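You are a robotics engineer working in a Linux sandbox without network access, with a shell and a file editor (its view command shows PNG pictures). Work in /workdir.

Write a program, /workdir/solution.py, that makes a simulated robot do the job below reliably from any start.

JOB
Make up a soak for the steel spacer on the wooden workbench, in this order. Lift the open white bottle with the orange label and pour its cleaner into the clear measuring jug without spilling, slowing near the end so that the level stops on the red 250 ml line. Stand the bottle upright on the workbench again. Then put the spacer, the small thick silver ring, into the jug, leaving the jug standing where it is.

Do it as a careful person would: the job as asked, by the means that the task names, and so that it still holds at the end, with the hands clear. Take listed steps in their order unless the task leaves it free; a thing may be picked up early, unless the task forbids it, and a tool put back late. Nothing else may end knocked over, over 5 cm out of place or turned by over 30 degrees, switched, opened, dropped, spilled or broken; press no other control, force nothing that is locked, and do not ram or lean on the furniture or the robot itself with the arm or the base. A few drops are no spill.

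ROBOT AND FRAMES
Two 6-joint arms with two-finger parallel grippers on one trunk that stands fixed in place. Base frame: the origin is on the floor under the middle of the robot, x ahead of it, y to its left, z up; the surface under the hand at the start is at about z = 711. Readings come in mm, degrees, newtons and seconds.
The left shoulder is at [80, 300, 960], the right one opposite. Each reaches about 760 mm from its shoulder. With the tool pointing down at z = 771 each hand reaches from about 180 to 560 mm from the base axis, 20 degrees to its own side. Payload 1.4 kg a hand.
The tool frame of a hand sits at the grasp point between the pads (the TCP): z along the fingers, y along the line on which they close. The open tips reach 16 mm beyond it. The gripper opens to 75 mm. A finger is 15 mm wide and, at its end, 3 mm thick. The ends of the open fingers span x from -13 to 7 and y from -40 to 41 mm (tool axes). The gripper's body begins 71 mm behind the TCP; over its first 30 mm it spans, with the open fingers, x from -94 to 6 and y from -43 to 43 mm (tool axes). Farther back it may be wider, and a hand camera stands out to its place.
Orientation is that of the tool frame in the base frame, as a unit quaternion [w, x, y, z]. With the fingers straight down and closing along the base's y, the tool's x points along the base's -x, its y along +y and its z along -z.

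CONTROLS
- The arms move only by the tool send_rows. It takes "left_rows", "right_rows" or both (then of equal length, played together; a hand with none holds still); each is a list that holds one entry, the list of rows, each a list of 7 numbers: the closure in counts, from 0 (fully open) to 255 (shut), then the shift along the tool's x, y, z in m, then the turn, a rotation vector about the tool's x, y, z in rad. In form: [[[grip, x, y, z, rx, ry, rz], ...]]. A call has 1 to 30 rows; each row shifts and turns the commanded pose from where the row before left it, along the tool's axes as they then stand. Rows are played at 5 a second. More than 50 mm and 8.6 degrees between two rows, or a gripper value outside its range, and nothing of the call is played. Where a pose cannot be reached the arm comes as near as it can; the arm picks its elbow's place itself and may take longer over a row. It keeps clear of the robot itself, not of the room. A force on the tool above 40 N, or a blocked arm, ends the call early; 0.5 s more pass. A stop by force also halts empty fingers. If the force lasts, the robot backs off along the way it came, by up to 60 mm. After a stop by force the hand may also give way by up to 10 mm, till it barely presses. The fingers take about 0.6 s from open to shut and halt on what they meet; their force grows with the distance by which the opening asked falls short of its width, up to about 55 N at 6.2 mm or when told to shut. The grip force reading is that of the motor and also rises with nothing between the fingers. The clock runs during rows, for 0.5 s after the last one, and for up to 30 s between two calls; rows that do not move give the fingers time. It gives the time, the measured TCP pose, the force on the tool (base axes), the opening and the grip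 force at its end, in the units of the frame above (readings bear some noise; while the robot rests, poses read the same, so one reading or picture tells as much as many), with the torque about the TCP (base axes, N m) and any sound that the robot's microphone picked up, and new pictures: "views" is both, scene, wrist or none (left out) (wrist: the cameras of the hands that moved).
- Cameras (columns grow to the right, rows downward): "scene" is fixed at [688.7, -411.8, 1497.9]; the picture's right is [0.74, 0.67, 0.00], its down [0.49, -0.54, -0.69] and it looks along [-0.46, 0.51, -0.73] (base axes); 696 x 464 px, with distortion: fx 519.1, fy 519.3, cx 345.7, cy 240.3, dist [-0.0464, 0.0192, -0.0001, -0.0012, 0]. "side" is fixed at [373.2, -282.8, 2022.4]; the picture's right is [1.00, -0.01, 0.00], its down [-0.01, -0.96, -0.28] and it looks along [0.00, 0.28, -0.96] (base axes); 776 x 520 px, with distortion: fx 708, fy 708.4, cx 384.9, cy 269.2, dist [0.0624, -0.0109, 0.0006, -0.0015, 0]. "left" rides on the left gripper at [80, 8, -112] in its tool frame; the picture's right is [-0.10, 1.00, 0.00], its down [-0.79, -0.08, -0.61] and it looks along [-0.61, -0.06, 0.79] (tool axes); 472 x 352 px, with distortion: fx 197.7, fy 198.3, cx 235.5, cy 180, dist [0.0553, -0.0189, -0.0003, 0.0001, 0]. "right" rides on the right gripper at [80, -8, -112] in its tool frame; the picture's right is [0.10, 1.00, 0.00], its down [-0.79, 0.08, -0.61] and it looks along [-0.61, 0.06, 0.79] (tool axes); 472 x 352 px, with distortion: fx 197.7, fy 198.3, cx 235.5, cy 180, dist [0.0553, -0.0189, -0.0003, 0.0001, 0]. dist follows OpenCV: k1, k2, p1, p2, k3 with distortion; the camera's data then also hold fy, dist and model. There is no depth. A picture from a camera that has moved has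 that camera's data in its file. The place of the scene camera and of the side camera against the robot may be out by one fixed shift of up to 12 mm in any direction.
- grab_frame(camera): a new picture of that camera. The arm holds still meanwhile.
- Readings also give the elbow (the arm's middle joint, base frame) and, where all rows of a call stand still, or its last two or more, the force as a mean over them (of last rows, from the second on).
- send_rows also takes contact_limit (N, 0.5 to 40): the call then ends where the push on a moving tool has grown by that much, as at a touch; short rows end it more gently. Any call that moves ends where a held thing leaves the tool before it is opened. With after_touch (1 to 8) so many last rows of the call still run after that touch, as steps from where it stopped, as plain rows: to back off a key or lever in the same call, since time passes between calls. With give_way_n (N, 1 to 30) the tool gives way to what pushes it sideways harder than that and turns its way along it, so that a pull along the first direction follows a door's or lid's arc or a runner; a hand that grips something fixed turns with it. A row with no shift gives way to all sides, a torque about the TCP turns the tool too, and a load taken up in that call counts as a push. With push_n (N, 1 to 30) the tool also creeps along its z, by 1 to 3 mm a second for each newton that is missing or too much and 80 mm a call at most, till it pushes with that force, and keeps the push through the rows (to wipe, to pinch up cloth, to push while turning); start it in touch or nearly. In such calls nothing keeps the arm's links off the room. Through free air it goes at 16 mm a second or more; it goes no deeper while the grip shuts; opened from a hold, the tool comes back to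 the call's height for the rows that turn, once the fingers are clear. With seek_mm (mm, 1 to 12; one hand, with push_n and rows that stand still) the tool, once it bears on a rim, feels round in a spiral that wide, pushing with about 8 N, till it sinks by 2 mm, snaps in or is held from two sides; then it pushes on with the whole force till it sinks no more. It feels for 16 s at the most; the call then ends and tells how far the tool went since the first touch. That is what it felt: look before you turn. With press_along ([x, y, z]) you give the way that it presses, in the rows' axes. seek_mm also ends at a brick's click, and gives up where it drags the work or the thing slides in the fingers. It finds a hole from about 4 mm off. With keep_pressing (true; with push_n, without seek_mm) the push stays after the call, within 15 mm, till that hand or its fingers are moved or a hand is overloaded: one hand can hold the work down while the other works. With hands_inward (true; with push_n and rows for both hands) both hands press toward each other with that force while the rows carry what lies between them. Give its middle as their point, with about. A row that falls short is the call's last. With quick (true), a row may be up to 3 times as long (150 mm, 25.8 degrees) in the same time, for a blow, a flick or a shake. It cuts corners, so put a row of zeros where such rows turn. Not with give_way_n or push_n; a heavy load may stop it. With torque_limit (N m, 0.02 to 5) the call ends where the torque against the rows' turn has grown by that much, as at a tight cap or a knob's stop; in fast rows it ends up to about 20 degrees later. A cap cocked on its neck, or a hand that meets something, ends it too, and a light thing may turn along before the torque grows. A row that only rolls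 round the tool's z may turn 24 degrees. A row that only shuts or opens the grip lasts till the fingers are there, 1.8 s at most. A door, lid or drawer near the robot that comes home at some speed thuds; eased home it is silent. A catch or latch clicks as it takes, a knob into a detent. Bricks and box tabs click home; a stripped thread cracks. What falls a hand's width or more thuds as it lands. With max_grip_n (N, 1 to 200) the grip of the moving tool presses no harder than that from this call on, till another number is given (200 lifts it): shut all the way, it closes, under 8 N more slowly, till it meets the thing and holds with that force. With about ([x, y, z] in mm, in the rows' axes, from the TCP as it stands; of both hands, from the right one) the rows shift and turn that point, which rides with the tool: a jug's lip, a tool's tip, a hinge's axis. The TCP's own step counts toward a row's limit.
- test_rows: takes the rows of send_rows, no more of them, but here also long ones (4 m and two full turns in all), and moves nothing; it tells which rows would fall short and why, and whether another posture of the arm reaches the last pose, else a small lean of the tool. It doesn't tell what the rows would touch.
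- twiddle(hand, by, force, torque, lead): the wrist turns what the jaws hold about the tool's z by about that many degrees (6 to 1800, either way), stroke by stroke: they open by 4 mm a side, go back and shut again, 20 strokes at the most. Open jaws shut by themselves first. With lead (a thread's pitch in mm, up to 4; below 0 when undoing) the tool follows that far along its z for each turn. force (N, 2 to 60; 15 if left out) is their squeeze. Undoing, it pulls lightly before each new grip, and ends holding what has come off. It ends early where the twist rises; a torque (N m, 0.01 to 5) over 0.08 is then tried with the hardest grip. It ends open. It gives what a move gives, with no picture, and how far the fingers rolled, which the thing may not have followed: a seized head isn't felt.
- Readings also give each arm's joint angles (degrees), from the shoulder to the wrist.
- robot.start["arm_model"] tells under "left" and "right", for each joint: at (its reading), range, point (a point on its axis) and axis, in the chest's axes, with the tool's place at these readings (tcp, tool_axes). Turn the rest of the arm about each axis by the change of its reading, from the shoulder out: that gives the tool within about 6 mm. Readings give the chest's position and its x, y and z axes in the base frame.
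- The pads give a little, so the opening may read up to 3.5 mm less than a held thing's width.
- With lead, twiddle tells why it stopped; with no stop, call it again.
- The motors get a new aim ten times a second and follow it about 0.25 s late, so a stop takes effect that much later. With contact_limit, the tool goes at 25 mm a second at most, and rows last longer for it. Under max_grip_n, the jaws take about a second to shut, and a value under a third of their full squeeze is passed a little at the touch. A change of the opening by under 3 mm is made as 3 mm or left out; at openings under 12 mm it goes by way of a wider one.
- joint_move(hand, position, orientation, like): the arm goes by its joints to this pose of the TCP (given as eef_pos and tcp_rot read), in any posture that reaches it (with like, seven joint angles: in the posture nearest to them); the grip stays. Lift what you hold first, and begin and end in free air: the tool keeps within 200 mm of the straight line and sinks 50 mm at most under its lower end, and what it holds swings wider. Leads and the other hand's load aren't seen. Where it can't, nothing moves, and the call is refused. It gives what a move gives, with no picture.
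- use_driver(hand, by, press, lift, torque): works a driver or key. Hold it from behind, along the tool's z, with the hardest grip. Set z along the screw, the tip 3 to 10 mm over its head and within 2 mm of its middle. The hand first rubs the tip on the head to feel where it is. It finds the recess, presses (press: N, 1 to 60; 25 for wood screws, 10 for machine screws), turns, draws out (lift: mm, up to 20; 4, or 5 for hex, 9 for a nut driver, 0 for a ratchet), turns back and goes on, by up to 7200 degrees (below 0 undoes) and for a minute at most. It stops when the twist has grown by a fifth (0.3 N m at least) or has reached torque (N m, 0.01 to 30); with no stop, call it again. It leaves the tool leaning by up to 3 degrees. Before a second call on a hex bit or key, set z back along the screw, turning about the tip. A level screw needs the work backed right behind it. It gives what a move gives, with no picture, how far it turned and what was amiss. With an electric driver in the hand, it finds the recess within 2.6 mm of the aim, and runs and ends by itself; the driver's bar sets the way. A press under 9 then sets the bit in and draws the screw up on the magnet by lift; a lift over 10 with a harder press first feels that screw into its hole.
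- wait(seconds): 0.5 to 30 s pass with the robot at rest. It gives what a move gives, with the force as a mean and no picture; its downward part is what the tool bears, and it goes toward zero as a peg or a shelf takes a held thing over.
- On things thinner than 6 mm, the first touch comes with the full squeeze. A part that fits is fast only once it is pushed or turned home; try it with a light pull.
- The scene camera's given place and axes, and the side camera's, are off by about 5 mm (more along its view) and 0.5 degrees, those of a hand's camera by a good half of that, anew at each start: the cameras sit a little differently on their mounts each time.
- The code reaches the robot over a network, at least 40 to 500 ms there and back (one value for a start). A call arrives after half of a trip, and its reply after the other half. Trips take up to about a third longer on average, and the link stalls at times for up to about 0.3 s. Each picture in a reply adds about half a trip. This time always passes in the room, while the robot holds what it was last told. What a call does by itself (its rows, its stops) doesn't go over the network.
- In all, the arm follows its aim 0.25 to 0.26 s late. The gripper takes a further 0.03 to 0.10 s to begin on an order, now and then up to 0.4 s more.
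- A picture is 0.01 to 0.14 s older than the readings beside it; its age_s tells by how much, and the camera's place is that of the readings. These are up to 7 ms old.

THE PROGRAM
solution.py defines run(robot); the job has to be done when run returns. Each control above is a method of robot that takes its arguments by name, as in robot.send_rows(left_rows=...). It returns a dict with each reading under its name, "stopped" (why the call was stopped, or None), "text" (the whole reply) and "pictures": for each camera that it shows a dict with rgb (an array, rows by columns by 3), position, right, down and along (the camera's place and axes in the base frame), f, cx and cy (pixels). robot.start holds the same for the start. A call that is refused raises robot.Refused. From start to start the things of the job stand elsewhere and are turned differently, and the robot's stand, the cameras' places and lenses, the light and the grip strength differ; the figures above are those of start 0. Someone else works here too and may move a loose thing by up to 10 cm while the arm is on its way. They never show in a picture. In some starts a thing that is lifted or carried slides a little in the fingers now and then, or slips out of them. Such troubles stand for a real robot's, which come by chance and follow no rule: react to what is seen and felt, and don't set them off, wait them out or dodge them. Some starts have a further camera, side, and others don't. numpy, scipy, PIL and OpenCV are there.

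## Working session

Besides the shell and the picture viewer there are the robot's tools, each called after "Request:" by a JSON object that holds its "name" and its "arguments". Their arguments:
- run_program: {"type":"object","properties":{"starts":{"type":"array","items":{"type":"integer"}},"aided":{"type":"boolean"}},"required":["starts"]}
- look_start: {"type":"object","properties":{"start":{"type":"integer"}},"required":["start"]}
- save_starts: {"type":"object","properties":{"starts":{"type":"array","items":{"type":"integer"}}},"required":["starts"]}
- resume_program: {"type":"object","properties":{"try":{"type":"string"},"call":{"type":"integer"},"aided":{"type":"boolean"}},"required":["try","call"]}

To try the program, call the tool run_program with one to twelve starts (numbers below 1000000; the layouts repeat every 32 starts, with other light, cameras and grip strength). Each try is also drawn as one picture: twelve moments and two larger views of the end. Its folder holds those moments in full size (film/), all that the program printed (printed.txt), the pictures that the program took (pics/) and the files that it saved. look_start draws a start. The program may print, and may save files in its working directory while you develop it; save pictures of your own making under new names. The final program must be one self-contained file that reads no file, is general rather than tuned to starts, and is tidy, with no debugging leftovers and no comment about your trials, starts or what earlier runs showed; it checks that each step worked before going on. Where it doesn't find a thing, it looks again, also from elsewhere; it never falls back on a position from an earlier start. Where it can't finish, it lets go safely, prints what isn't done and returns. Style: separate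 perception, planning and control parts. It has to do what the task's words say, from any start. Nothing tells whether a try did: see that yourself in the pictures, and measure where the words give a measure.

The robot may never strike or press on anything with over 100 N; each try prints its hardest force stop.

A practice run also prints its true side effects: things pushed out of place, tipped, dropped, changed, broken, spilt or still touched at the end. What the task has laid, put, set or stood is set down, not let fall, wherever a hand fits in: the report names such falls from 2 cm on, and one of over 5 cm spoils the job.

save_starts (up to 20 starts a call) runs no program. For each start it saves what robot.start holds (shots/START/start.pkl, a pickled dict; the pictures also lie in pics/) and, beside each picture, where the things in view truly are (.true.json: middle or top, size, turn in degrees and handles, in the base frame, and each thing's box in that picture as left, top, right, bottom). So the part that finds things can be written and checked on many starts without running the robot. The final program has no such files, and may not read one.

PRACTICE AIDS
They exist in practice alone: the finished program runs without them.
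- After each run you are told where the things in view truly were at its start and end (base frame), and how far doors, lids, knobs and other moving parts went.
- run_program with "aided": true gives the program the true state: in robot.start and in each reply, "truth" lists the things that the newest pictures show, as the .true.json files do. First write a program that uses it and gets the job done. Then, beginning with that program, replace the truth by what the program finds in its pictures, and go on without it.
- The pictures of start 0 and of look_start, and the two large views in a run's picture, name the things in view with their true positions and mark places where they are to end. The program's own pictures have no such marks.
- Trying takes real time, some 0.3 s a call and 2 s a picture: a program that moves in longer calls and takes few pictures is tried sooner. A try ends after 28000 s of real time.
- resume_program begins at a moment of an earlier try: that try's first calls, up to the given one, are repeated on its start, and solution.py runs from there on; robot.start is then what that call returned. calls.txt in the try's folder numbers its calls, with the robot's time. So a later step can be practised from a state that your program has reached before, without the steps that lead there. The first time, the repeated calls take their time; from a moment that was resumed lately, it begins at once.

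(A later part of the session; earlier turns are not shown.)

```bash
cd /workdir/dev; sed -n 400,767p src/b_see.py
```

```text
                (core, lambda c: ramp(ramp(c[..., WARM], 0.4, 0.25).mean(1), 0.1, 0.45))]


class Fingers:
    """The fingers' outline as their own camera sees it, in the plane x = 3 of the tool frame."""
    Z = [19.0, 12, 5, -5, -10, -20, -30, -45, -65]
    OUTER = [3.8, 5.6, 6.8, 8.9, 10.5, 14.5, 18.9, 25.3, 29]
    INNER = [1.5, -0.7, -2.7, -4.8, -5.6, -7.2, -8.8, -11.1, -15]

    def __init__(self, opening):
        self.half = opening / 2

    def side(self, widths, z, sign):
        return np.stack([3 + 0 * z, sign * (self.half + np.interp(-z, -np.array(self.Z), widths)), z], -1)

    def edges(self, eye, detail=1.0):
        parts = []
        for sign in (-1, 1):
            for widths, z, out in ((self.OUTER, np.arange(14, -42, -2.0), 1), (self.INNER, np.arange(14, 3, -2.0), -1)):
                tangents = self.side(widths, z + 1, sign) - self.side(widths, z - 1, sign)
                parts.append((self.side(widths, z, sign), tangents, [0, out * sign, 0], "dark"))
            parts.append((np.tile([3, sign * (self.half + 2.6), 19.5], (4, 1)), [0, 1, 0], [0, 0, 1], "dark"))
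        return Edges(*parts)

    def blocks(self):
        z = np.array(self.Z)
        fingers = [np.r_[self.side(self.OUTER, z, sign), self.side(self.INNER, z, sign) - [0, 2 * sign, 0]]
                   for sign in (-1, 1)]
        return fingers + [np.array([[3, y, z] for y in (-70, 70) for z in (-58, -110)])]


BOTTLE, JUG, SPACER, ROLLED_SPACER = Bottle(), Jug(), Spacer(), RolledSpacer()


def best_of(results):
    """The best of pairs of a result and its quality."""
    return max(results, key=lambda result: result[1])


def peaks(places, scores, count, apart):
    """The best places that lie apart from each other."""
    found = []
    for _ in range(count):
        found.append(places[scores.argmax()])
        scores = scores * (norm(places - found[-1], axis=1) >= apart)
    return found


def fit(pictures, shape, seen_at, sigma, reaches, start=None):
    """Fit the parameters of seen_at(x, picture), the shape's pose in each camera's frame, to the pictures.

    sigma is each parameter's prior spread about zero. Gives the parameters and the share of the edges found.
    """
    sigma = np.array(sigma, float)
    x = np.zeros(len(sigma)) if start is None else np.array(start, float)
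    for reach in reaches:
        edges = [shape.edges(inv(seen_at(x, p))[:3, 3]) for p in pictures]
        hits = [p.find_edges(e, seen_at(x, p), reach) for p, e in zip(pictures, edges)]
        found, normals, strength, in_view = (np.concatenate(part) for part in zip(*hits))

        def misses(x):
            pixels = np.concatenate([p.project(apply(seen_at(x, p), e.points)) for p, e in zip(pictures, edges)])
            return ((pixels - found) * normals).sum(-1)

        spread = max(0.3 * reach, 0.7)
        miss = misses(x)
        slopes = np.stack([(misses(x + 0.01 * step) - miss) / 0.01 for step in np.eye(len(x))], 1)
        change = np.zeros(len(x))
        for _ in range(5):
            weights = strength / (1 + ((miss + slopes @ change) / spread) ** 2) ** 2 / spread ** 2
            change = -np.linalg.solve(slopes.T @ (slopes * weights[:, None]) + np.diag(sigma ** -2),
                                      slopes.T @ (weights * miss) + x / sigma ** 2)
        x = x + change
    return x, float((strength * (abs(misses(x)) < 1.2)).sum() / max(in_view.sum(), 0.5 * len(in_view), 1))


def match_patches(picture, shape, seen, moves):
    """How well the colours in and round the shape suit it, after each move (camera's frame) from `seen`."""
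    score = np.ones(len(moves))
    for points, test in shape.patches(inv(seen)[:3, 3]):
        colours = picture.nearest(picture.project(apply_each(moves @ seen, points)))
        score *= test(colours) * ramp(colours[..., CLEAR].mean(1), 0.1, 0.5)
    return score


def match_edges(picture, shape, seen, moves):
    """How well the picture shows the shape's edges, after each move (camera's frame) from `seen`."""
    edges = shape.edges(inv(seen)[:3, 3], 0.45)
    gap = max(1.8, 3 * picture.focal[0] / seen[2, 3]) * picture.outline(edges, seen)[1]
    pixels = picture.project(apply_each(moves @ seen, edges.points))
    inner, outer = picture.nearest(pixels - gap), picture.nearest(pixels + gap)
    clear = inner[..., CLEAR] * outer[..., CLEAR]
    logs, weights = [], []
    for kind, rows in edges.kinds():
        contrast, suits = EDGE_KINDS[kind]
        i, o = inner[:, rows], outer[:, rows]
        logs.append(np.log(0.03 + np.where(clear[:, rows], contrast(i, o) * suits(i, o), 0.1).mean(1)))
        weights.append(np.sqrt(rows.sum()))
    return np.exp(np.average(logs, 0, weights))


class BenchSearch:
    """Scores a shape at every place of the bench that the arms can reach."""
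    CORNER, STEP, CELL, CELLS = np.array([250.0, -480.0]), 5.0, 16, (5, 12)
    SURE, LIKELY = 1.7, 1.35

    @classmethod
    def scores(cls, picture, shape):
        """The best score at each place, and the yaw that gives it."""
        yaws = np.arange(0, 1 if shape.ROUND else 360, 30)
        score, yaw_at = np.zeros((2, *cls.CELLS, cls.CELL ** 2))
        moves = shift_each(cls.STEP * (np.indices((cls.CELL,) * 2).reshape(2, -1).T - cls.CELL // 2) @ picture.pose[:2, :3])
        for cell in np.ndindex(cls.CELLS):
            seen = inv(picture.pose) @ shift(*cls.CORNER + cls.STEP * cls.CELL * (np.array(cell) + 0.5), BENCH)
            colours = match_patches(picture, shape, seen, moves) * (seen[2, 3] > 100)
            likely = colours > 0.25
            if likely.any():
                edges = np.array([match_edges(picture, shape, seen @ turn(z=yaw), moves[likely]) for yaw in yaws])
                score[cell][likely] = colours[likely] * edges.max(0)
                yaw_at[cell][likely] = yaws[edges.argmax(0)]
        return [a.reshape(*cls.CELLS, cls.CELL, cls.CELL).swapaxes(1, 2).reshape(cls.CELLS[0] * cls.CELL, -1)
                for a in (score, yaw_at)]

    @classmethod
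    def best(cls, pictures, shape, maps):
        """The pose that the pictures and their score maps agree on, its score and how many times it outdoes the next."""
        slack = [5 if picture.fixed else 19 for picture in pictures]
        spread = [cv2.dilate(score, np.ones((size, size))) * (1 if picture.fixed else 0.6)
                  for picture, size, (score, _) in zip(pictures, slack, maps)]
        total = sum(a ** 2 for a in spread)
        places = cls.CORNER + cls.STEP * np.moveaxis(np.indices(total.shape), 0, -1)
        peak = np.unravel_index(cv2.blur(total, (3, 3)).argmax(), total.shape)
        away = norm(places - places[peak], axis=-1)
        finds = []
        for picture, size, (score, yaw_at) in zip(pictures, slack, maps):
            index = np.unravel_index((score * (away < 4 * size + 5)).argmax(), score.shape)
            if score[index] > 0.2 and away[index] < 4 * size + 5:
                pose, quality = refine_on_bench(picture, shape, shift(*places[index], BENCH) @ turn(z=yaw_at[index]))
                finds.append((quality ** 2 * (1 if picture.fixed else 0.1), pose))
        if not finds:
            return None, 0.0, 0.0
        weights = np.array([weight for weight, _ in finds]) + 1e-6
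        pose = finds[weights.argmax()][1].copy()
        pose[:2, 3] = np.average([found[:2, 3] for _, found in finds], 0, weights)
        noise = 0.04 * sum(picture.fixed for picture in pictures)
        return pose, total[peak], total[peak] / max(noise, total[away > 90].max())


def refine_on_bench(picture, shape, guess):
    """The place and yaw of a thing that stands on the bench near the guess."""
    def stands_at(x):
        return shift(x[0], x[1]) @ guess @ turn(z=x[2])

    def seen_at(x, picture):
        return inv(picture.pose @ twist(np.r_[0, 0, x[3], x[4:7]])) @ stands_at(x)

    sigma = [15, 15, 0.01 if shape.ROUND else 20, 6] + ([0.01, 0.01, 0.5] if picture.fixed else [1, 1, 2])
    x, quality = best_of(fit([picture], variant, seen_at, sigma, (4, 3, 2, 2), [0, 0, angle, 0, 0, 0, 0])
                         for variant in shape.variants() for angle in ((0,) if shape.ROUND else (-15, 15)))
    return stands_at(x), quality


def locate(picture, shape, guess, mm, degrees):
    """A thing's pose as a hand camera sees it, which may be off the guess by about so many mm and degrees.

    The pose holds in the frame of that arm's readings, so their errors drop out when the hand is sent there.
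    """
    seen = inv(picture.pose) @ guess
    tall = shape.TOP > 50
    sweep = 2.5 * degrees + np.degrees(2 * mm / norm(seen[:3, 3] + seen[:3, 2] * shape.TOP / 2))
    angles = np.linspace(-sweep, sweep, 2 * int(sweep / 0.9) + 1)
    rolls = (-1.2 * degrees, 0, 1.2 * degrees) if tall and degrees > 2 else (0,)
    turns = np.stack(np.meshgrid(angles, angles, rolls), -1).reshape(-1, 3)
    scores = np.max([match_edges(picture, variant, seen, turn_each(turns)) for variant in shape.variants()], 0)
    starts = peaks(turns, scores * np.exp(-0.3 * (turns ** 2).sum(1) / sweep ** 2), 3, 2)

    def seen_at(x, picture):
        return turn(*x[:3]) @ seen @ shift(*x[3:6]) @ turn(z=x[6])

    sigma = [degrees] * 3 + [mm, mm, min(mm, 6), 0.01 if shape.ROUND else 2 * degrees]
    reaches = (6, 5, 4, 3, 2, 2) if tall else (4, 3, 3, 2)
    x, quality = best_of(fit([picture], variant, seen_at, sigma, reaches, np.r_[start, 0, 0, 0, 0])
                         for start in starts for variant in shape.variants())
    return picture.pose @ seen_at(x, picture), quality


def locate_bottle(picture, shape, guess, mm, degrees):
    """As locate; but upright flanks leave the height in doubt, so several are tried and the labels help to choose."""
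    def value(found):
        pose, quality = found
        labels = max(variant.label_match(picture, pose) for variant in shape.variants())
        return quality + 0.4 * labels - 0.05 * ((pose[2, 3] - BENCH) / 25) ** 2

    return max((locate(picture, shape, shift(z=up) @ guess, mm, degrees) for up in (0, -12, 12, -26, 26)), key=value)


def bared(before, after, points):
    """The share of a thing, given by points, that has given way to bare wood between two pictures of a camera at rest."""
    then, now = (abs(cv2.blur(p.maps[..., WARM], (3, 3)) - 0.5) for p in (before, after))
    patch, clear = before.patch(points), cv2.erode(before.maps[..., CLEAR] * after.maps[..., CLEAR], np.ones((7, 7))) > 0
    covered = patch & clear & (then > 0.1)
    wood = (then - now > 0.08) & (now < 0.12) & (after.maps[..., GREEN] > 0.3)
    return float(without_specks(wood & covered).sum() / max(covered.sum(), 0.4 * patch.sum(), 150))


def drift(before, after, points, reach=14):
    """By how many pixels the patch round these points has shifted between two pictures, and how alike it is there."""
    rows, columns = np.nonzero(before.patch(points, margin=5))
    then, now = (cv2.blur(np.clip(p.maps[..., WARM], -0.1, 0.9), (3, 3)) for p in (before, after))
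    steps = np.indices((reach + 1,) * 2).reshape(2, -1).T * 2 - reach
    then, now = then[rows, columns], np.pad(now, reach, "edge")[rows + reach + steps[:, :1], columns + reach + steps[:, 1:]]
    likeness = unit(now - now.mean(1, keepdims=True)) @ unit(then - then.mean())
    return float(norm(steps[likeness.argmax()])), float(likeness.max())


def sunk_ring(picture, jug):
    """How clearly a ring of the spacer's size shines through the liquid in the jug."""
    offsets = 2.0 * (np.indices((41, 41)).reshape(2, -1).T - 20)
    centres = np.pad(offsets[norm(offsets, axis=1) < 41], ((0, 0), (0, 1)))[:, None] + [0, 0, Pool.FLOOR + Spacer.TOP]
    circle = Loft([0, 1], [1, 1]).surface(0, np.arange(0, 360, 20))
    colours = [picture.between(picture.project(apply(inv(picture.pose) @ jug, centres + radius * circle)))
               for radius in (2, 12, 23)]
    bore, ring, around = (c[..., BLUE] - c[..., RED] for c in colours)
    return float(np.minimum(np.percentile(ring - around, 25, axis=1), 2 * (ring - bore).mean(1)).max())


class SpacerTrail:
    """Follows the spacer by what has changed since the fixed cameras' pictures in which it was found."""

    def __init__(self, pictures, jug, spacer):
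        self.first, self.points = pictures, apply(spacer, SPACER.hull())
        self.rings = [sunk_ring(picture, jug) for picture in pictures]

    def news(self, pictures):
        return [picture.news(first, self.points) for picture, first in zip(pictures, self.first)]

    def in_jug(self, pictures, jug):
        note("ring", *[sunk_ring(picture, jug) for picture in pictures])
        return any(sunk_ring(picture, jug) > max(ring + 0.05, 0.1) for picture, ring in zip(pictures, self.rings))

    def on_bench(self, pictures, jug):
        """The shape in which it shows on the bench, if it does."""
        news = self.news(pictures)
        finds = {shape: BenchSearch.best(news, shape, [BenchSearch.scores(picture, shape) for picture in news])
                 for shape in (SPACER, ROLLED_SPACER)}
        shape = max(finds, key=lambda shape: finds[shape][1])
        pose, _, lead = finds[shape]
        return shape if lead > BenchSearch.SURE and norm((pose - jug)[:2, 3]) > 68 else None


def calibrate_mount(pictures, tools, opening):
    """How a hand camera truly sits on its mount, from the fingers that it sees."""
    mounts = {picture: inv(picture.pose) @ tool for picture, tool in zip(pictures, tools)}
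    x, quality = best_of(fit(pictures, Fingers(opening), lambda x, p: inv(twist(x)) @ mounts[p], [3, 3, 3, 0.3, 0.3, 0.3],
                             (7, 5, 3, 2, 2), [side, 0, 0, 0, 0, 0]) for side in (-3, 0, 3))
    return twist(x if quality > 0.25 else np.zeros(6))


def locate_held(pictures, guess):
    """The carried bottle's pose as the fixed cameras see it."""
    shifts = 4.0 * (np.indices((11, 11, 13)).reshape(3, -1).T - [5, 5, 7])
    scores = np.zeros(len(shifts))
    for picture in pictures:
        moves, seen = shift_each(shifts @ picture.pose[:3, :3]), inv(picture.pose) @ guess
        scores += np.max([match_edges(picture, variant, seen, moves) for variant in BOTTLE.variants()], 0)
    starts = peaks(shifts, scores * np.exp(-0.5 * (norm(shifts, axis=1) / 30) ** 2), 4, 10)
    middle = apply(guess, np.array([0, 0, BOTTLE.TOP / 2]))

    def lies_at(x):
        return shift(*middle) @ twist(x) @ shift(*-middle) @ guess

    x, quality = best_of(fit(pictures, variant, lambda x, p: inv(p.pose) @ lies_at(x), [5, 5, 7, 2.2, 2.2, 2.2],
                             (7, 5, 4, 3, 2, 2), np.r_[start, 0, 0, 0]) for start in starts for variant in BOTTLE.variants())
    return lies_at(x), quality


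def locate_in_hand(pictures, tool, as_taken):
    """The bottle's pose in the tool frame, even if it has swung between the fingers; None where it is not seen."""
    pose, quality = locate_held(pictures, tool @ as_taken)
    if quality < 0.4:
        swung = best_of(locate_held(pictures, tool @ turn(y=swing) @ as_taken) for swing in (-10, 10, -20, 20, -30, 30))
        if swung[1] > max(quality + 0.12, 0.4):
            pose, quality = swung
    note("held", pose, quality, tool @ as_taken, [p.pose for p in pictures])
    return inv(tool) @ pose if quality > 0.22 else None


class Gauge:
    """Reads how much the jug holds, from a hand camera that rests beside it.

    A puddle is told by its spread. A pool is fitted whole, which also gives the jug's exact place. Near the line
    only its surface counts, with the jug where the running pool had it: the floor's edge is vague in a calm pool.
    """
    LEAST_MATCH, FULL_PUDDLE, PLACED_BY = 0.33, 32.0, 195.0

    def __init__(self, picture, jug, shape):
        self.first, self.jug, self.pool, self.first_puddle = picture, jug, shape.pool, shape.puddle
        self.places = []

    def _disc(self, radius):
        return apply(self.jug, Loft([0, 10], [radius, radius]).surface(Pool.FLOOR, np.arange(0, 360, 10)))

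    def _seen(self, picture, place):
        return turn(*place[:3]) @ inv(picture.pose) @ self.jug @ shift(*place[3:6])

    def wet_share(self, picture):
        """How much of the jug's floor has been wetted since the first picture."""
        now, first = picture.maps, self.first.maps
        darker_or_blue = (now[..., RED] < 0.85 * first[..., RED]) | (now[..., WARM] < -0.05)
        wet = (now[..., WARM] < np.minimum(first[..., WARM] - 0.12, 0.06)) & darker_or_blue
        return without_specks(wet)[self.first.patch(self._disc(75))].sum() / self.first.patch(self._disc(Pool.RADIUS)).sum()

    def jug_moved(self, picture):
        if self.pool or self.wet_share(picture) > 0.02:
            return bared(self.first, picture, self._disc(35)) > 0.25
        pixels, likeness = drift(self.first, picture, apply(self.jug, JUG.hull(10)))
        note("drift", pixels, likeness)
        return pixels > 9 or likeness < 0.6

    def _fit_pool(self, picture, place, level):
        for reaches in ((5, 3), (2, 2)):
            def seen_at(x, picture):
                stretch = np.diag([1, 1, 1 + x[6] / (level - Pool.FLOOR), 1])
                return self._seen(picture, x) @ shift(z=Pool.FLOOR) @ stretch @ shift(z=-Pool.FLOOR)

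            x, quality = fit([picture], Pool(level), seen_at, [3, 3, 3, 15, 15, 8, 5], reaches, np.r_[place, 0])
            place, level = x[:6], max(level + x[6], Pool.FLOOR + 2)
        return (place, level), quality

    def _fit_surface(self, picture, level):
        seen = self._seen(picture, np.mean(self.places, 0))
        return level + fit([picture], Surface(level), lambda x, _: seen @ shift(z=x[0]), [5], (3, 2, 2))[0][0]

    def _guesses(self, picture):
        """Rough places and levels that may suit the pool."""
        angles = np.linspace(-7, 7, 19)
        turns = np.stack(np.meshgrid(angles, angles, [0]), -1).reshape(-1, 3)
        seen, guesses = inv(picture.pose) @ self.jug, []
        for away in (-20, 0, 20):
            offset = away * unit(seen[:3, 3]) @ seen[:3, :3]
            for level in range(8, 50 if self.pool else 24, 4):
                scores = match_edges(picture, Pool(level), seen @ shift(*offset), turn_each(turns))
                guesses.append((scores.max(), np.r_[turns[scores.argmax()], offset], level))
        return [guess[1:] for guess in sorted(guesses, key=lambda guess: -guess[0])[:3]]

    def _find_pool(self, picture):
        quality = 0.0
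        if self.places:
            found, quality = best_of(self._fit_pool(picture, self.places[-1], self.pool.level + rise) for rise in (0, 5, 12))
        if quality < self.LEAST_MATCH:
            found, quality = best_of(self._fit_pool(picture, *guess) for guess in self._guesses(picture))
        place, level = found
        note("gauge", inv(picture.pose) @ self.jug, place, level, quality)
        if quality < self.LEAST_MATCH or level < Pool.FLOOR + 4:
            return False
        if Pool(level).volume < self.PLACED_BY or not self.places:
            self.places = self.places[-2:] + [place]
        else:
            level = self._fit_surface(picture, level)
        self.pool = Pool(level)
        return True

    def read(self, picture):
        """The volume in ml, or None where it cannot be told."""
        wet = self.wet_share(picture) + self.first_puddle / self.FULL_PUDDLE
        if (self.pool or wet > 0.5) and self._find_pool(picture):
            return self.pool.volume
        return None if self.pool or wet > 1.2 else self.FULL_PUDDLE * wet
```

```bash
cd /workdir/dev; cat src/c_plan.py src/d_arm.py
```

```text
# ======================================================================================
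# Planning
# ======================================================================================

OPEN = 75.0
SAFE_HEIGHT = BENCH + 300
BODY_GRIP = tool_pose([-4, 0, 128], 0, 28)
NECK_HEIGHT = 228.0
SPACER_OPENING = 62.0


def hand_points(opening):
    """Points all over the hand, in the tool frame."""
    return np.concatenate([np.linspace(block[:, None], block[None], 5).reshape(-1, 3)
                           for block in Chain.hand_blocks(opening)])


def clearance(points, thing, radius, height):
    """How far points stay from an upright cylinder round a thing."""
    out = norm(points[:, :2] - thing[:2, 3], axis=1) - radius
    up = points[:, 2] - BENCH - height
    return float(np.where((out > 0) & (up > 0), np.hypot(out, up), np.maximum(out, up)).min())


def jug_clearance(points, jug):
    """The clearance from the jug, where its handle counts for less since it is on one side only."""
    return min(clearance(points, jug, 62, JUG.TOP), 20 + 0.5 * clearance(points, jug, JUG.HANDLE_REACH, 135))


def reachable(chain, pose, leeway):
    """The tool pose, with its heading and pitch changed within the leeway by as little as the joints ask."""
    def changed(swing, pitch):
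        return shift(*pose[:3, 3]) @ turn(z=swing) @ shift(*-pose[:3, 3]) @ pose @ turn(y=pitch)

    outward = np.clip(wrap(chain.radial(pose[:3, 3]) - heading(pose[:, 2])), -leeway / 2, leeway / 2)
    changes = [(swing, pitch) for swing in np.linspace(0, outward, 1 + int(abs(outward) / 8))
               for pitch in np.arange(-2 * int(leeway / 4), leeway / 8, 2.0)]
    best = pose
    for change in sorted(changes, key=norm):
        if chain.margin(best) >= 0:
            break
        best = max(best, changed(*change), key=chain.margin)
    return best


def look_pose(chain, index=0):
    """Poses high over the bench that each give another view of it; the last is beside it."""
    x, y, azimuth = ((310, 420, 25), (340, 190, 45), (430, 330, 55), (330, 300, -10), (200, 440, -10))[index]
    side = np.sign(chain.base[1])
    return reachable(chain, tool_pose([x, side * y, SAFE_HEIGHT + 10], -side * azimuth, 62), 100)


def plan_rest(chain, pictures):
    """Where a free hand waits: over the bench, unless the arm would hide it from a fixed camera there."""
    bench = np.mgrid[350:560:30, -300:360:30, BENCH:BENCH + 150:70].reshape(3, -1).T
    over, beside = look_pose(chain), look_pose(chain, -1)
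    hidden = [sum(picture.hidden_share(bench, chain.blocks(pose, OPEN)) for picture in pictures) for pose in (over, beside)]
    return beside if hidden[1] < hidden[0] - 0.1 else over


def body_approach():
    """The tool poses on the way to the bottle's flat sides, in the bottle's frame."""
    return [shift(-back, 0, up) @ BODY_GRIP for back, up in ((85, 140), (85, 35), (65, 10), (40, 0), (0, 0))]


def plan_bottle_grip(chain, bottle, jug):
    """The bottle's pose with x heading away from the hand, and by how much it first has to be turned."""
    def facing(azimuth):
        return shift(*bottle[:3, 3]) @ turn(z=azimuth)

    def room(azimuth):
        poses = [facing(azimuth) @ pose for pose in body_approach()[1:] + [shift(z=70) @ BODY_GRIP]]
        gap = min(jug_clearance(apply(pose, hand_points(OPEN)), jug) for pose in poses[::2])
        return min(min(chain.margin(pose) for pose in poses), gap - 25, 25)

    azimuths = chain.radial(bottle[:3, 3]) + np.arange(15, 70, 4)
    rooms = [room(azimuth) for azimuth in azimuths]
    best = azimuths[np.argmax(np.convolve(rooms, [1, 2, 1], "same"))]
    as_it_stands = best + wrap(heading(bottle[:, 0]) - best, 180)
    will_do = as_it_stands > 5 and room(as_it_stands) >= min(4, max(rooms) - 7)
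    return facing(as_it_stands), 0.0 if will_do else best - as_it_stands


def plan_neck_approach(chain, bottle, angle):
    """The tool poses on the way to a grip by which the bottle can be turned by this angle, in its frame."""
    neck = bottle[:3, 3] + [0, 0, NECK_HEIGHT]

    def room(azimuth, pitch):
        return min(chain.margin(tool_pose(neck + [0, 0, up], azimuth + a, pitch)) for a in (0, angle) for up in (0, 60))

    options = [(chain.radial(neck) - angle / 2 + off, pitch) for pitch in (55, 48, 40) for off in (0, -10, 10)]
    grip = inv(bottle) @ tool_pose(neck, *max(options, key=lambda option: min(room(*option), 8)))
    return [shift(z=up) @ grip @ shift(z=-back) for back, up in ((70, 25), (35, 0), (0, 0))]


def plan_watch(chain, jug):
    """The tool poses on the way to where a hand camera sees the jug's side, in the jug's frame."""
    def poses(azimuth):
        return [turn(z=azimuth) @ tool_pose([-145, 0, up], 0, 28) for up in (225, 100)]

    def value(azimuth):
        return min(*(chain.margin(jug @ pose) for pose in poses(azimuth)), 8) - 0.1 * abs(azimuth + 75)

    return poses(max(range(-110, 11, 5), key=value))


def plan_neck_turn(bottle, grip, angle):
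    """The tool poses that turn the bottle and ease it a little away from the bench's front edge."""
    return [shift(8 * share) @ bottle @ turn(z=angle * share) @ grip for share in np.linspace(0, 1, 7)[1:]]


def plan_stand(stand, home, jug):
    """How to put the bottle down: where it first stood, unless the jug has come too near."""
    away = home - jug[:3, 3]
    return shift(*home - stand[:3, 3] + max(135 - norm(away), 0) * unit(away)) @ stand


class PourPath:
    """The bottle's poses from over its stand to over the jug, and as it tips there.

    It tips toward a heading near EASIEST, since the wrist bears the more of its weight the farther it turns left.
    """
    SKEW, AIM_TILT, MOST_TILT, EASIEST = 50.0, 42.0, 105.0, 90.0
    LIP = shift(16.5 * np.cos(np.radians(SKEW)), 16.5 * np.sin(np.radians(SKEW)), BOTTLE.TOP)
    GAP, OVER_CLUTTER, OVER_JUG = 24.0, BENCH + 76, BENCH + JUG.TOP + 20

    def __init__(self, chain, stand, jug):
        self.stand, self.jug = stand, jug
        self.points = np.r_[BOTTLE.hull(), apply(BODY_GRIP, hand_points(60))]

        def value(direction):
            self.direction = direction
            room = min(chain.margin(self.at(tilt) @ BODY_GRIP) for tilt in (10, 25, 42, 60, 80, 95, self.MOST_TILT))
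            return min(room, 12) - 0.1 * abs(direction - self.EASIEST)

        self.direction = max(range(60, 151, 5), key=value)

    def at(self, tilt, lowest=OVER_CLUTTER):
        """The bottle's pose at a tilt: as low as its clearance from the jug and the things on the bench allows."""
        share = min(tilt / self.AIM_TILT, 1.0)
        first = self.jug[:3, 3] - (self.stand @ self.LIP)[:3, 3]
        bearing = self.direction + (1 - share) * wrap(heading(first) - self.direction)
        back = (1 - share) * norm(first[:2]) + share * np.interp(tilt, [self.AIM_TILT, 65], [22, 10])
        skew = share * self.SKEW + (1 - share) * wrap(self.direction - heading(self.stand[:, 0]))
        pose = (shift(*self.jug[:2, 3]) @ turn(z=bearing) @ shift(-back) @ turn(z=self.direction - bearing)
                @ turn(y=tilt) @ turn(z=-skew) @ inv(self.LIP))
        points = apply(pose, self.points)
        out = norm(points[:, :2] - self.jug[:2, 3], axis=1)
        floor = BENCH + self.GAP + np.maximum(JUG.TOP - 3 * np.maximum(out - 80, 0), 133 - 3 * np.maximum(out - 110, 0))
        return shift(z=(np.maximum(floor, lowest) - points[:, 2]).max()) @ pose

    def between(self, start, end, lowest=OVER_CLUTTER):
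        return [self.at(tilt, lowest) for tilt in np.linspace(start, end, 2 + int(abs(end - start) / 6))[1:]]


class Dosing:
    """Chooses tilt steps from the readings of the volume, so that the flow slows as the level nears the line.

    At each tilt, YIELDS tells the ml that one more degree lets out and HEADS by how much it raises the flow's root.
    """
    TARGET, SLACK = 250.0, 7.0
    FASTEST, SLOWEST, AFTERFLOW = 13.0, 2.5, 0.5
    TILTS = [45, 60, 70, 78, 85, 92, 100, 110]
    YIELDS = [3, 6, 11, 20, 30, 28, 18, 8]
    HEADS = [0.3, 0.5, 0.7, 0.9, 1.0, 1.0, 0.8, 0.6]

    def __init__(self):
        self.times, self.volumes = [], []
        self.highest = self.flowed_at = None
        self.leap = 1.0

    def record(self, time, tilt, volume):
        self.times, self.volumes = self.times[-2:] + [time], self.volumes[-2:] + [volume]
        if self.highest is None:
            self.highest = volume
        if volume > self.highest + 3:
            self.highest, self.flowed_at, self.leap = volume, tilt, 1.0

    def restart(self):
        """Begin a new go; after each that stays dry, the next may tip much farther."""
        self.times, self.volumes, self.highest = [], [], None
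        self.flowed_at, self.leap = self.flowed_at + self.leap, 2 * self.leap

    @property
    def flow(self):
        return max(np.polyfit(self.times, self.volumes, 1)[0], 0.0) if len(self.times) > 1 else 0.0

    @property
    def period(self):
        return float(np.clip(np.diff(self.times).mean(), 0.8, 2.5)) if len(self.times) > 1 else 1.0

    @property
    def enough(self):
        """Whether tipping back now leaves the level nearest to the line."""
        coming = self.flow * (self.AFTERFLOW + self.period / 2)
        return self.volumes[-1] + coming >= self.TARGET - (0 if self.flow > 1 else 4)

    def stalled(self, tilt):
        """Whether the stream has broken off and stays off: tipping on would let it loose in a gush."""
        return self.flowed_at is not None and tilt > self.flowed_at + 2.2

    def step(self, tilt):
        """Make up for what runs out, and bring the flow to what suits the rest."""
        flow, rest = self.flow, self.TARGET - self.volumes[-1] - self.period * self.flow
        wanted = np.clip(self.SLOWEST + rest / 7, self.SLOWEST, self.FASTEST)
        upkeep = min(wanted, flow) * self.period / np.interp(tilt, self.TILTS, self.YIELDS)
        gain = 0.3 if self.flowed_at else 0.35
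        change = gain * (np.sqrt(wanted) - np.sqrt(flow)) / np.interp(tilt, self.TILTS, self.HEADS)
        too_fast = flow > 2 * wanted + 3
        return float(np.clip(2 * change, -6, 0) if too_fast else np.clip(upkeep + change, 0, 3))


def plan_spacer_approach(chain, spacer, jug, bottle):
    """The tool poses on the way to a grip on the spacer that keeps the hand and the joints clear, in its frame."""
    points = hand_points(SPACER_OPENING)

    def pose(option):
        return tool_pose(spacer[:3, 3] + [0, 0, 20], chain.radial(spacer[:3, 3]) + option[0], option[1])

    def value(option):
        joints = min(chain.margin(shift(z=up) @ pose(option)) for up in (0, 110))
        room = min(jug_clearance(apply(pose(option), points), jug), clearance(apply(pose(option), points), bottle, 50, 250))
        return min(room, 40) + 3 * min(joints, 3) - 0.05 * abs(option[0]) - 0.2 * abs(option[1] - 70)

    grip = pose(max(((azimuth, pitch) for azimuth in range(-80, 81, 10) for pitch in (70, 62, 54, 46)), key=value))
    return [inv(spacer) @ shift(z=up) @ grip for up in (110, 55, 22, 0)]


def plan_release(chain, jug):
    """The tool poses on the way into the jug, as deep as the hand stays off the rim, in the jug's frame."""
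    def poses(pitch):
        facing = shift(*jug[:3, 3]) @ turn(z=chain.radial(jug[:3, 3]))
        return [facing @ tool_pose([4, 0, height], 0, pitch) for height in (214, 180, 115)]

    pitch = max((64, 60, 56, 52, 48), key=lambda pitch: min(*map(chain.margin, poses(pitch)), 5))
    return [inv(jug) @ pose for pose in poses(pitch)]

# ======================================================================================
# Control
# ======================================================================================

class Link:
    """The robot's controls, with the newest readings."""

    def __init__(self, robot):
        self.robot = robot
        self.readings, self.start_frames = robot.start, robot.start["pictures"]
        self.fixed_cameras = [name for name in ("side", "scene") if name in self.start_frames]

    def play(self, side, rows, **options):
        try:
            self.readings = self.robot.send_rows(**{side + "_rows": [rows]}, **options)
        except self.robot.Refused as refusal:
            raise Trouble(f"a move was refused ({refusal})")
        return self.readings["stopped"]

    def wait(self, seconds):
        self.readings = self.robot.wait(seconds=seconds)

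    def frame(self, camera):
        return self.robot.grab_frame(camera=camera)["pictures"][camera]


class Arm:
    """One arm. Its joints are springs with friction, so the command has to lead the wanted pose."""
    STIFFNESS = np.radians([80, 80, 80, 10, 10, 10])
    FRICTION = np.array([0.15, 0.5, 0.45, 0.3, 0.45, 0.4])
    TOLERANCE = np.array([0.1, 0.15, 0.15, 0.3, 0.3, 0.4])
    MOST_LEAD = np.array([1.5, 2.5, 2.5, 4.0, 4.0, 4.0])
    SHUT = 255

    def __init__(self, link, side):
        self.link, self.side, self.chain = link, side, Chain(side)
        self.goal = self.command = self.pose
        self.lead = np.zeros(6)
        self.weight, self.weight_at = 0.0, np.zeros(3)
        self.closure, self.way_out, self.rest = 0, None, look_pose(self.chain)

    @property
    def pose(self):
        w, x, y, z = self.link.readings[self.side + "_tcp_rot"]
        pose = shift(*self.link.readings[self.side + "_eef_pos"])
        pose[:3, :3] = Rotation.from_quat([x, y, z, w]).as_matrix()
        return pose

    @property
    def opening(self):
        return self.link.readings[self.side + "_grip_width"]

    def sag(self, q):
        """Joint deflections under one newton of load."""
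        point = apply(self.chain.frames(q)[-1], self.weight_at)
        return self.chain.weight_torques(q, point) / self.STIFFNESS

    def _command_for(self, goal, weight, lead):
        q = self.chain.joints(goal)
        if np.isnan(q[0]):
            raise Trouble("a pose is out of reach")
        return self.chain.frames(q + lead - weight * self.sag(q))[-1]

    def _play(self, commands, **options):
        commands = [pose for a, b in zip([self.command] + commands, commands) for pose in steps_to(a, b, 45, 8)]
        for first in range(0, len(commands), 30):
            batch = commands[first:first + 30]
            steps = [untwist(inv(a) @ b) for a, b in zip([self.command] + batch, batch)]
            rows = [[self.closure, *map(float, np.r_[step[:3] / 1000, np.radians(step[3:])])] for step in steps]
            stopped = self.link.play(self.side, rows, **options)
            self.command = batch[-1]
            if stopped:
                self._start_afresh()
                raise Trouble(f"a move ended early ({stopped})")

    def _start_afresh(self):
        """A stop sets the command to where the arm stands, and a load then draws it down from there."""
        self.link.wait(0.5)
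        self.goal, self.weight, self.lead = self.pose, self.weight * (self.opening > 10), np.zeros(6)
        self.command = self._command_for(self.goal, self.weight, self.lead)

    def move(self, *goals, speed=150.0, spin=30.0, weight=None, lead=None, **options):
        """Go straight through the goals; the borne weight and the lead change on the way."""
        path, change = [], 0 if weight is None else abs(weight - self.weight)
        for goal in goals:
            path += steps_to(path[-1] if path else self.goal, goal, speed / 5, spin / 5, least=1.25 * change)
        weights = np.linspace(self.weight, self.weight if weight is None else weight, len(path) + 1)[1:]
        leads = np.linspace(self.lead, np.zeros(6) if lead is None else lead, len(path) + 1)[1:]
        commands = [self._command_for(*step) for step in zip(path, weights, leads)]
        self.goal, self.weight, self.lead = path[-1], weights[-1], leads[-1]
        self._play(commands, **options)

    def _lead_toward(self, goal):
        """The lead that takes each joint from where it rests to the goal."""
        now = self.chain.joints(self.pose)
        way = self.chain.joints(goal) - now
        held = self.chain.joints(self.goal) + self.lead - now
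        sign = np.sign(way)
        pulling = sign * np.maximum(sign * held, self.FRICTION)
        return np.nan_to_num(np.clip(np.where(abs(way) > self.TOLERANCE, pulling, held), -self.MOST_LEAD, self.MOST_LEAD))

    def place(self, goal, speed=60.0, spin=15.0, rounds=3, within=1.5):
        """Go to a pose and work off what friction leaves of the way."""
        for _ in range(rounds):
            self.move(goal, speed=speed, spin=spin, lead=self._lead_toward(goal))
            mm, degrees = distance(self.pose, goal)
            if mm < within and degrees < 0.6 * within:
                break

    def travel(self, goal, height=SAFE_HEIGHT):
        """Go up, across at a safe height and down to the goal."""
        def over(pose):
            return [reachable(self.chain, shift(z=up) @ pose, up) for up in np.arange(height - pose[2, 3], 10, -45.0)[::-1]]

        if max(distance(self.goal, goal)) > 1:
            self.move(*over(self.goal), *over(goal)[::-1], goal)

    def weigh(self):
        """Take the borne weight from how far the joints sag."""
        q = self.chain.joints(self.goal)
        sag = self.sag(q) / self.FRICTION
        left = np.nan_to_num(self.chain.joints(self.pose) - q - self.lead) / self.FRICTION
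        self.move(self.goal, weight=float(np.clip(self.weight + sag @ left / (sag @ sag), 0, 12)))

    def touch_down(self, most):
        """Sink in small steps until the bench bears what the hand holds."""
        for _ in range(int(most / 6)):
            height = self.pose[2, 3]
            self.move(shift(z=-6) @ self.goal, speed=20, lead=self.lead)
            note("down", height, self.pose[2, 3])
            if height - self.pose[2, 3] < 2.5:
                return
        raise Trouble("the bench was not met")

    def relax(self):
        """Take the strain out of the joints, so that nothing springs when the fingers open."""
        self.move(self.pose, weight=0.0, speed=30, spin=10)

    def grip(self, closure, force=200):
        self.closure = closure
        self._play([self.command] * 4, max_grip_n=force)

    def holds(self, widths):
        return self.closure == self.SHUT and widths[0] < self.opening < widths[1]

    def withdraw(self, play=16):
        """Open by so many mm, leave by the way that the hand came and go up to rest."""
        if self.closure == self.SHUT:
            self.relax()
            self.grip(self.closure_for(self.opening + play))
        if self.way_out is not None:
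            way_out, self.way_out = self.way_out, None
            self.place(self.goal @ way_out, speed=80, rounds=1)
        self.closure = 0
        self.travel(self.rest)

    def closure_for(self, opening):
        return int(self.SHUT * max(1 - opening / OPEN, 0))
```

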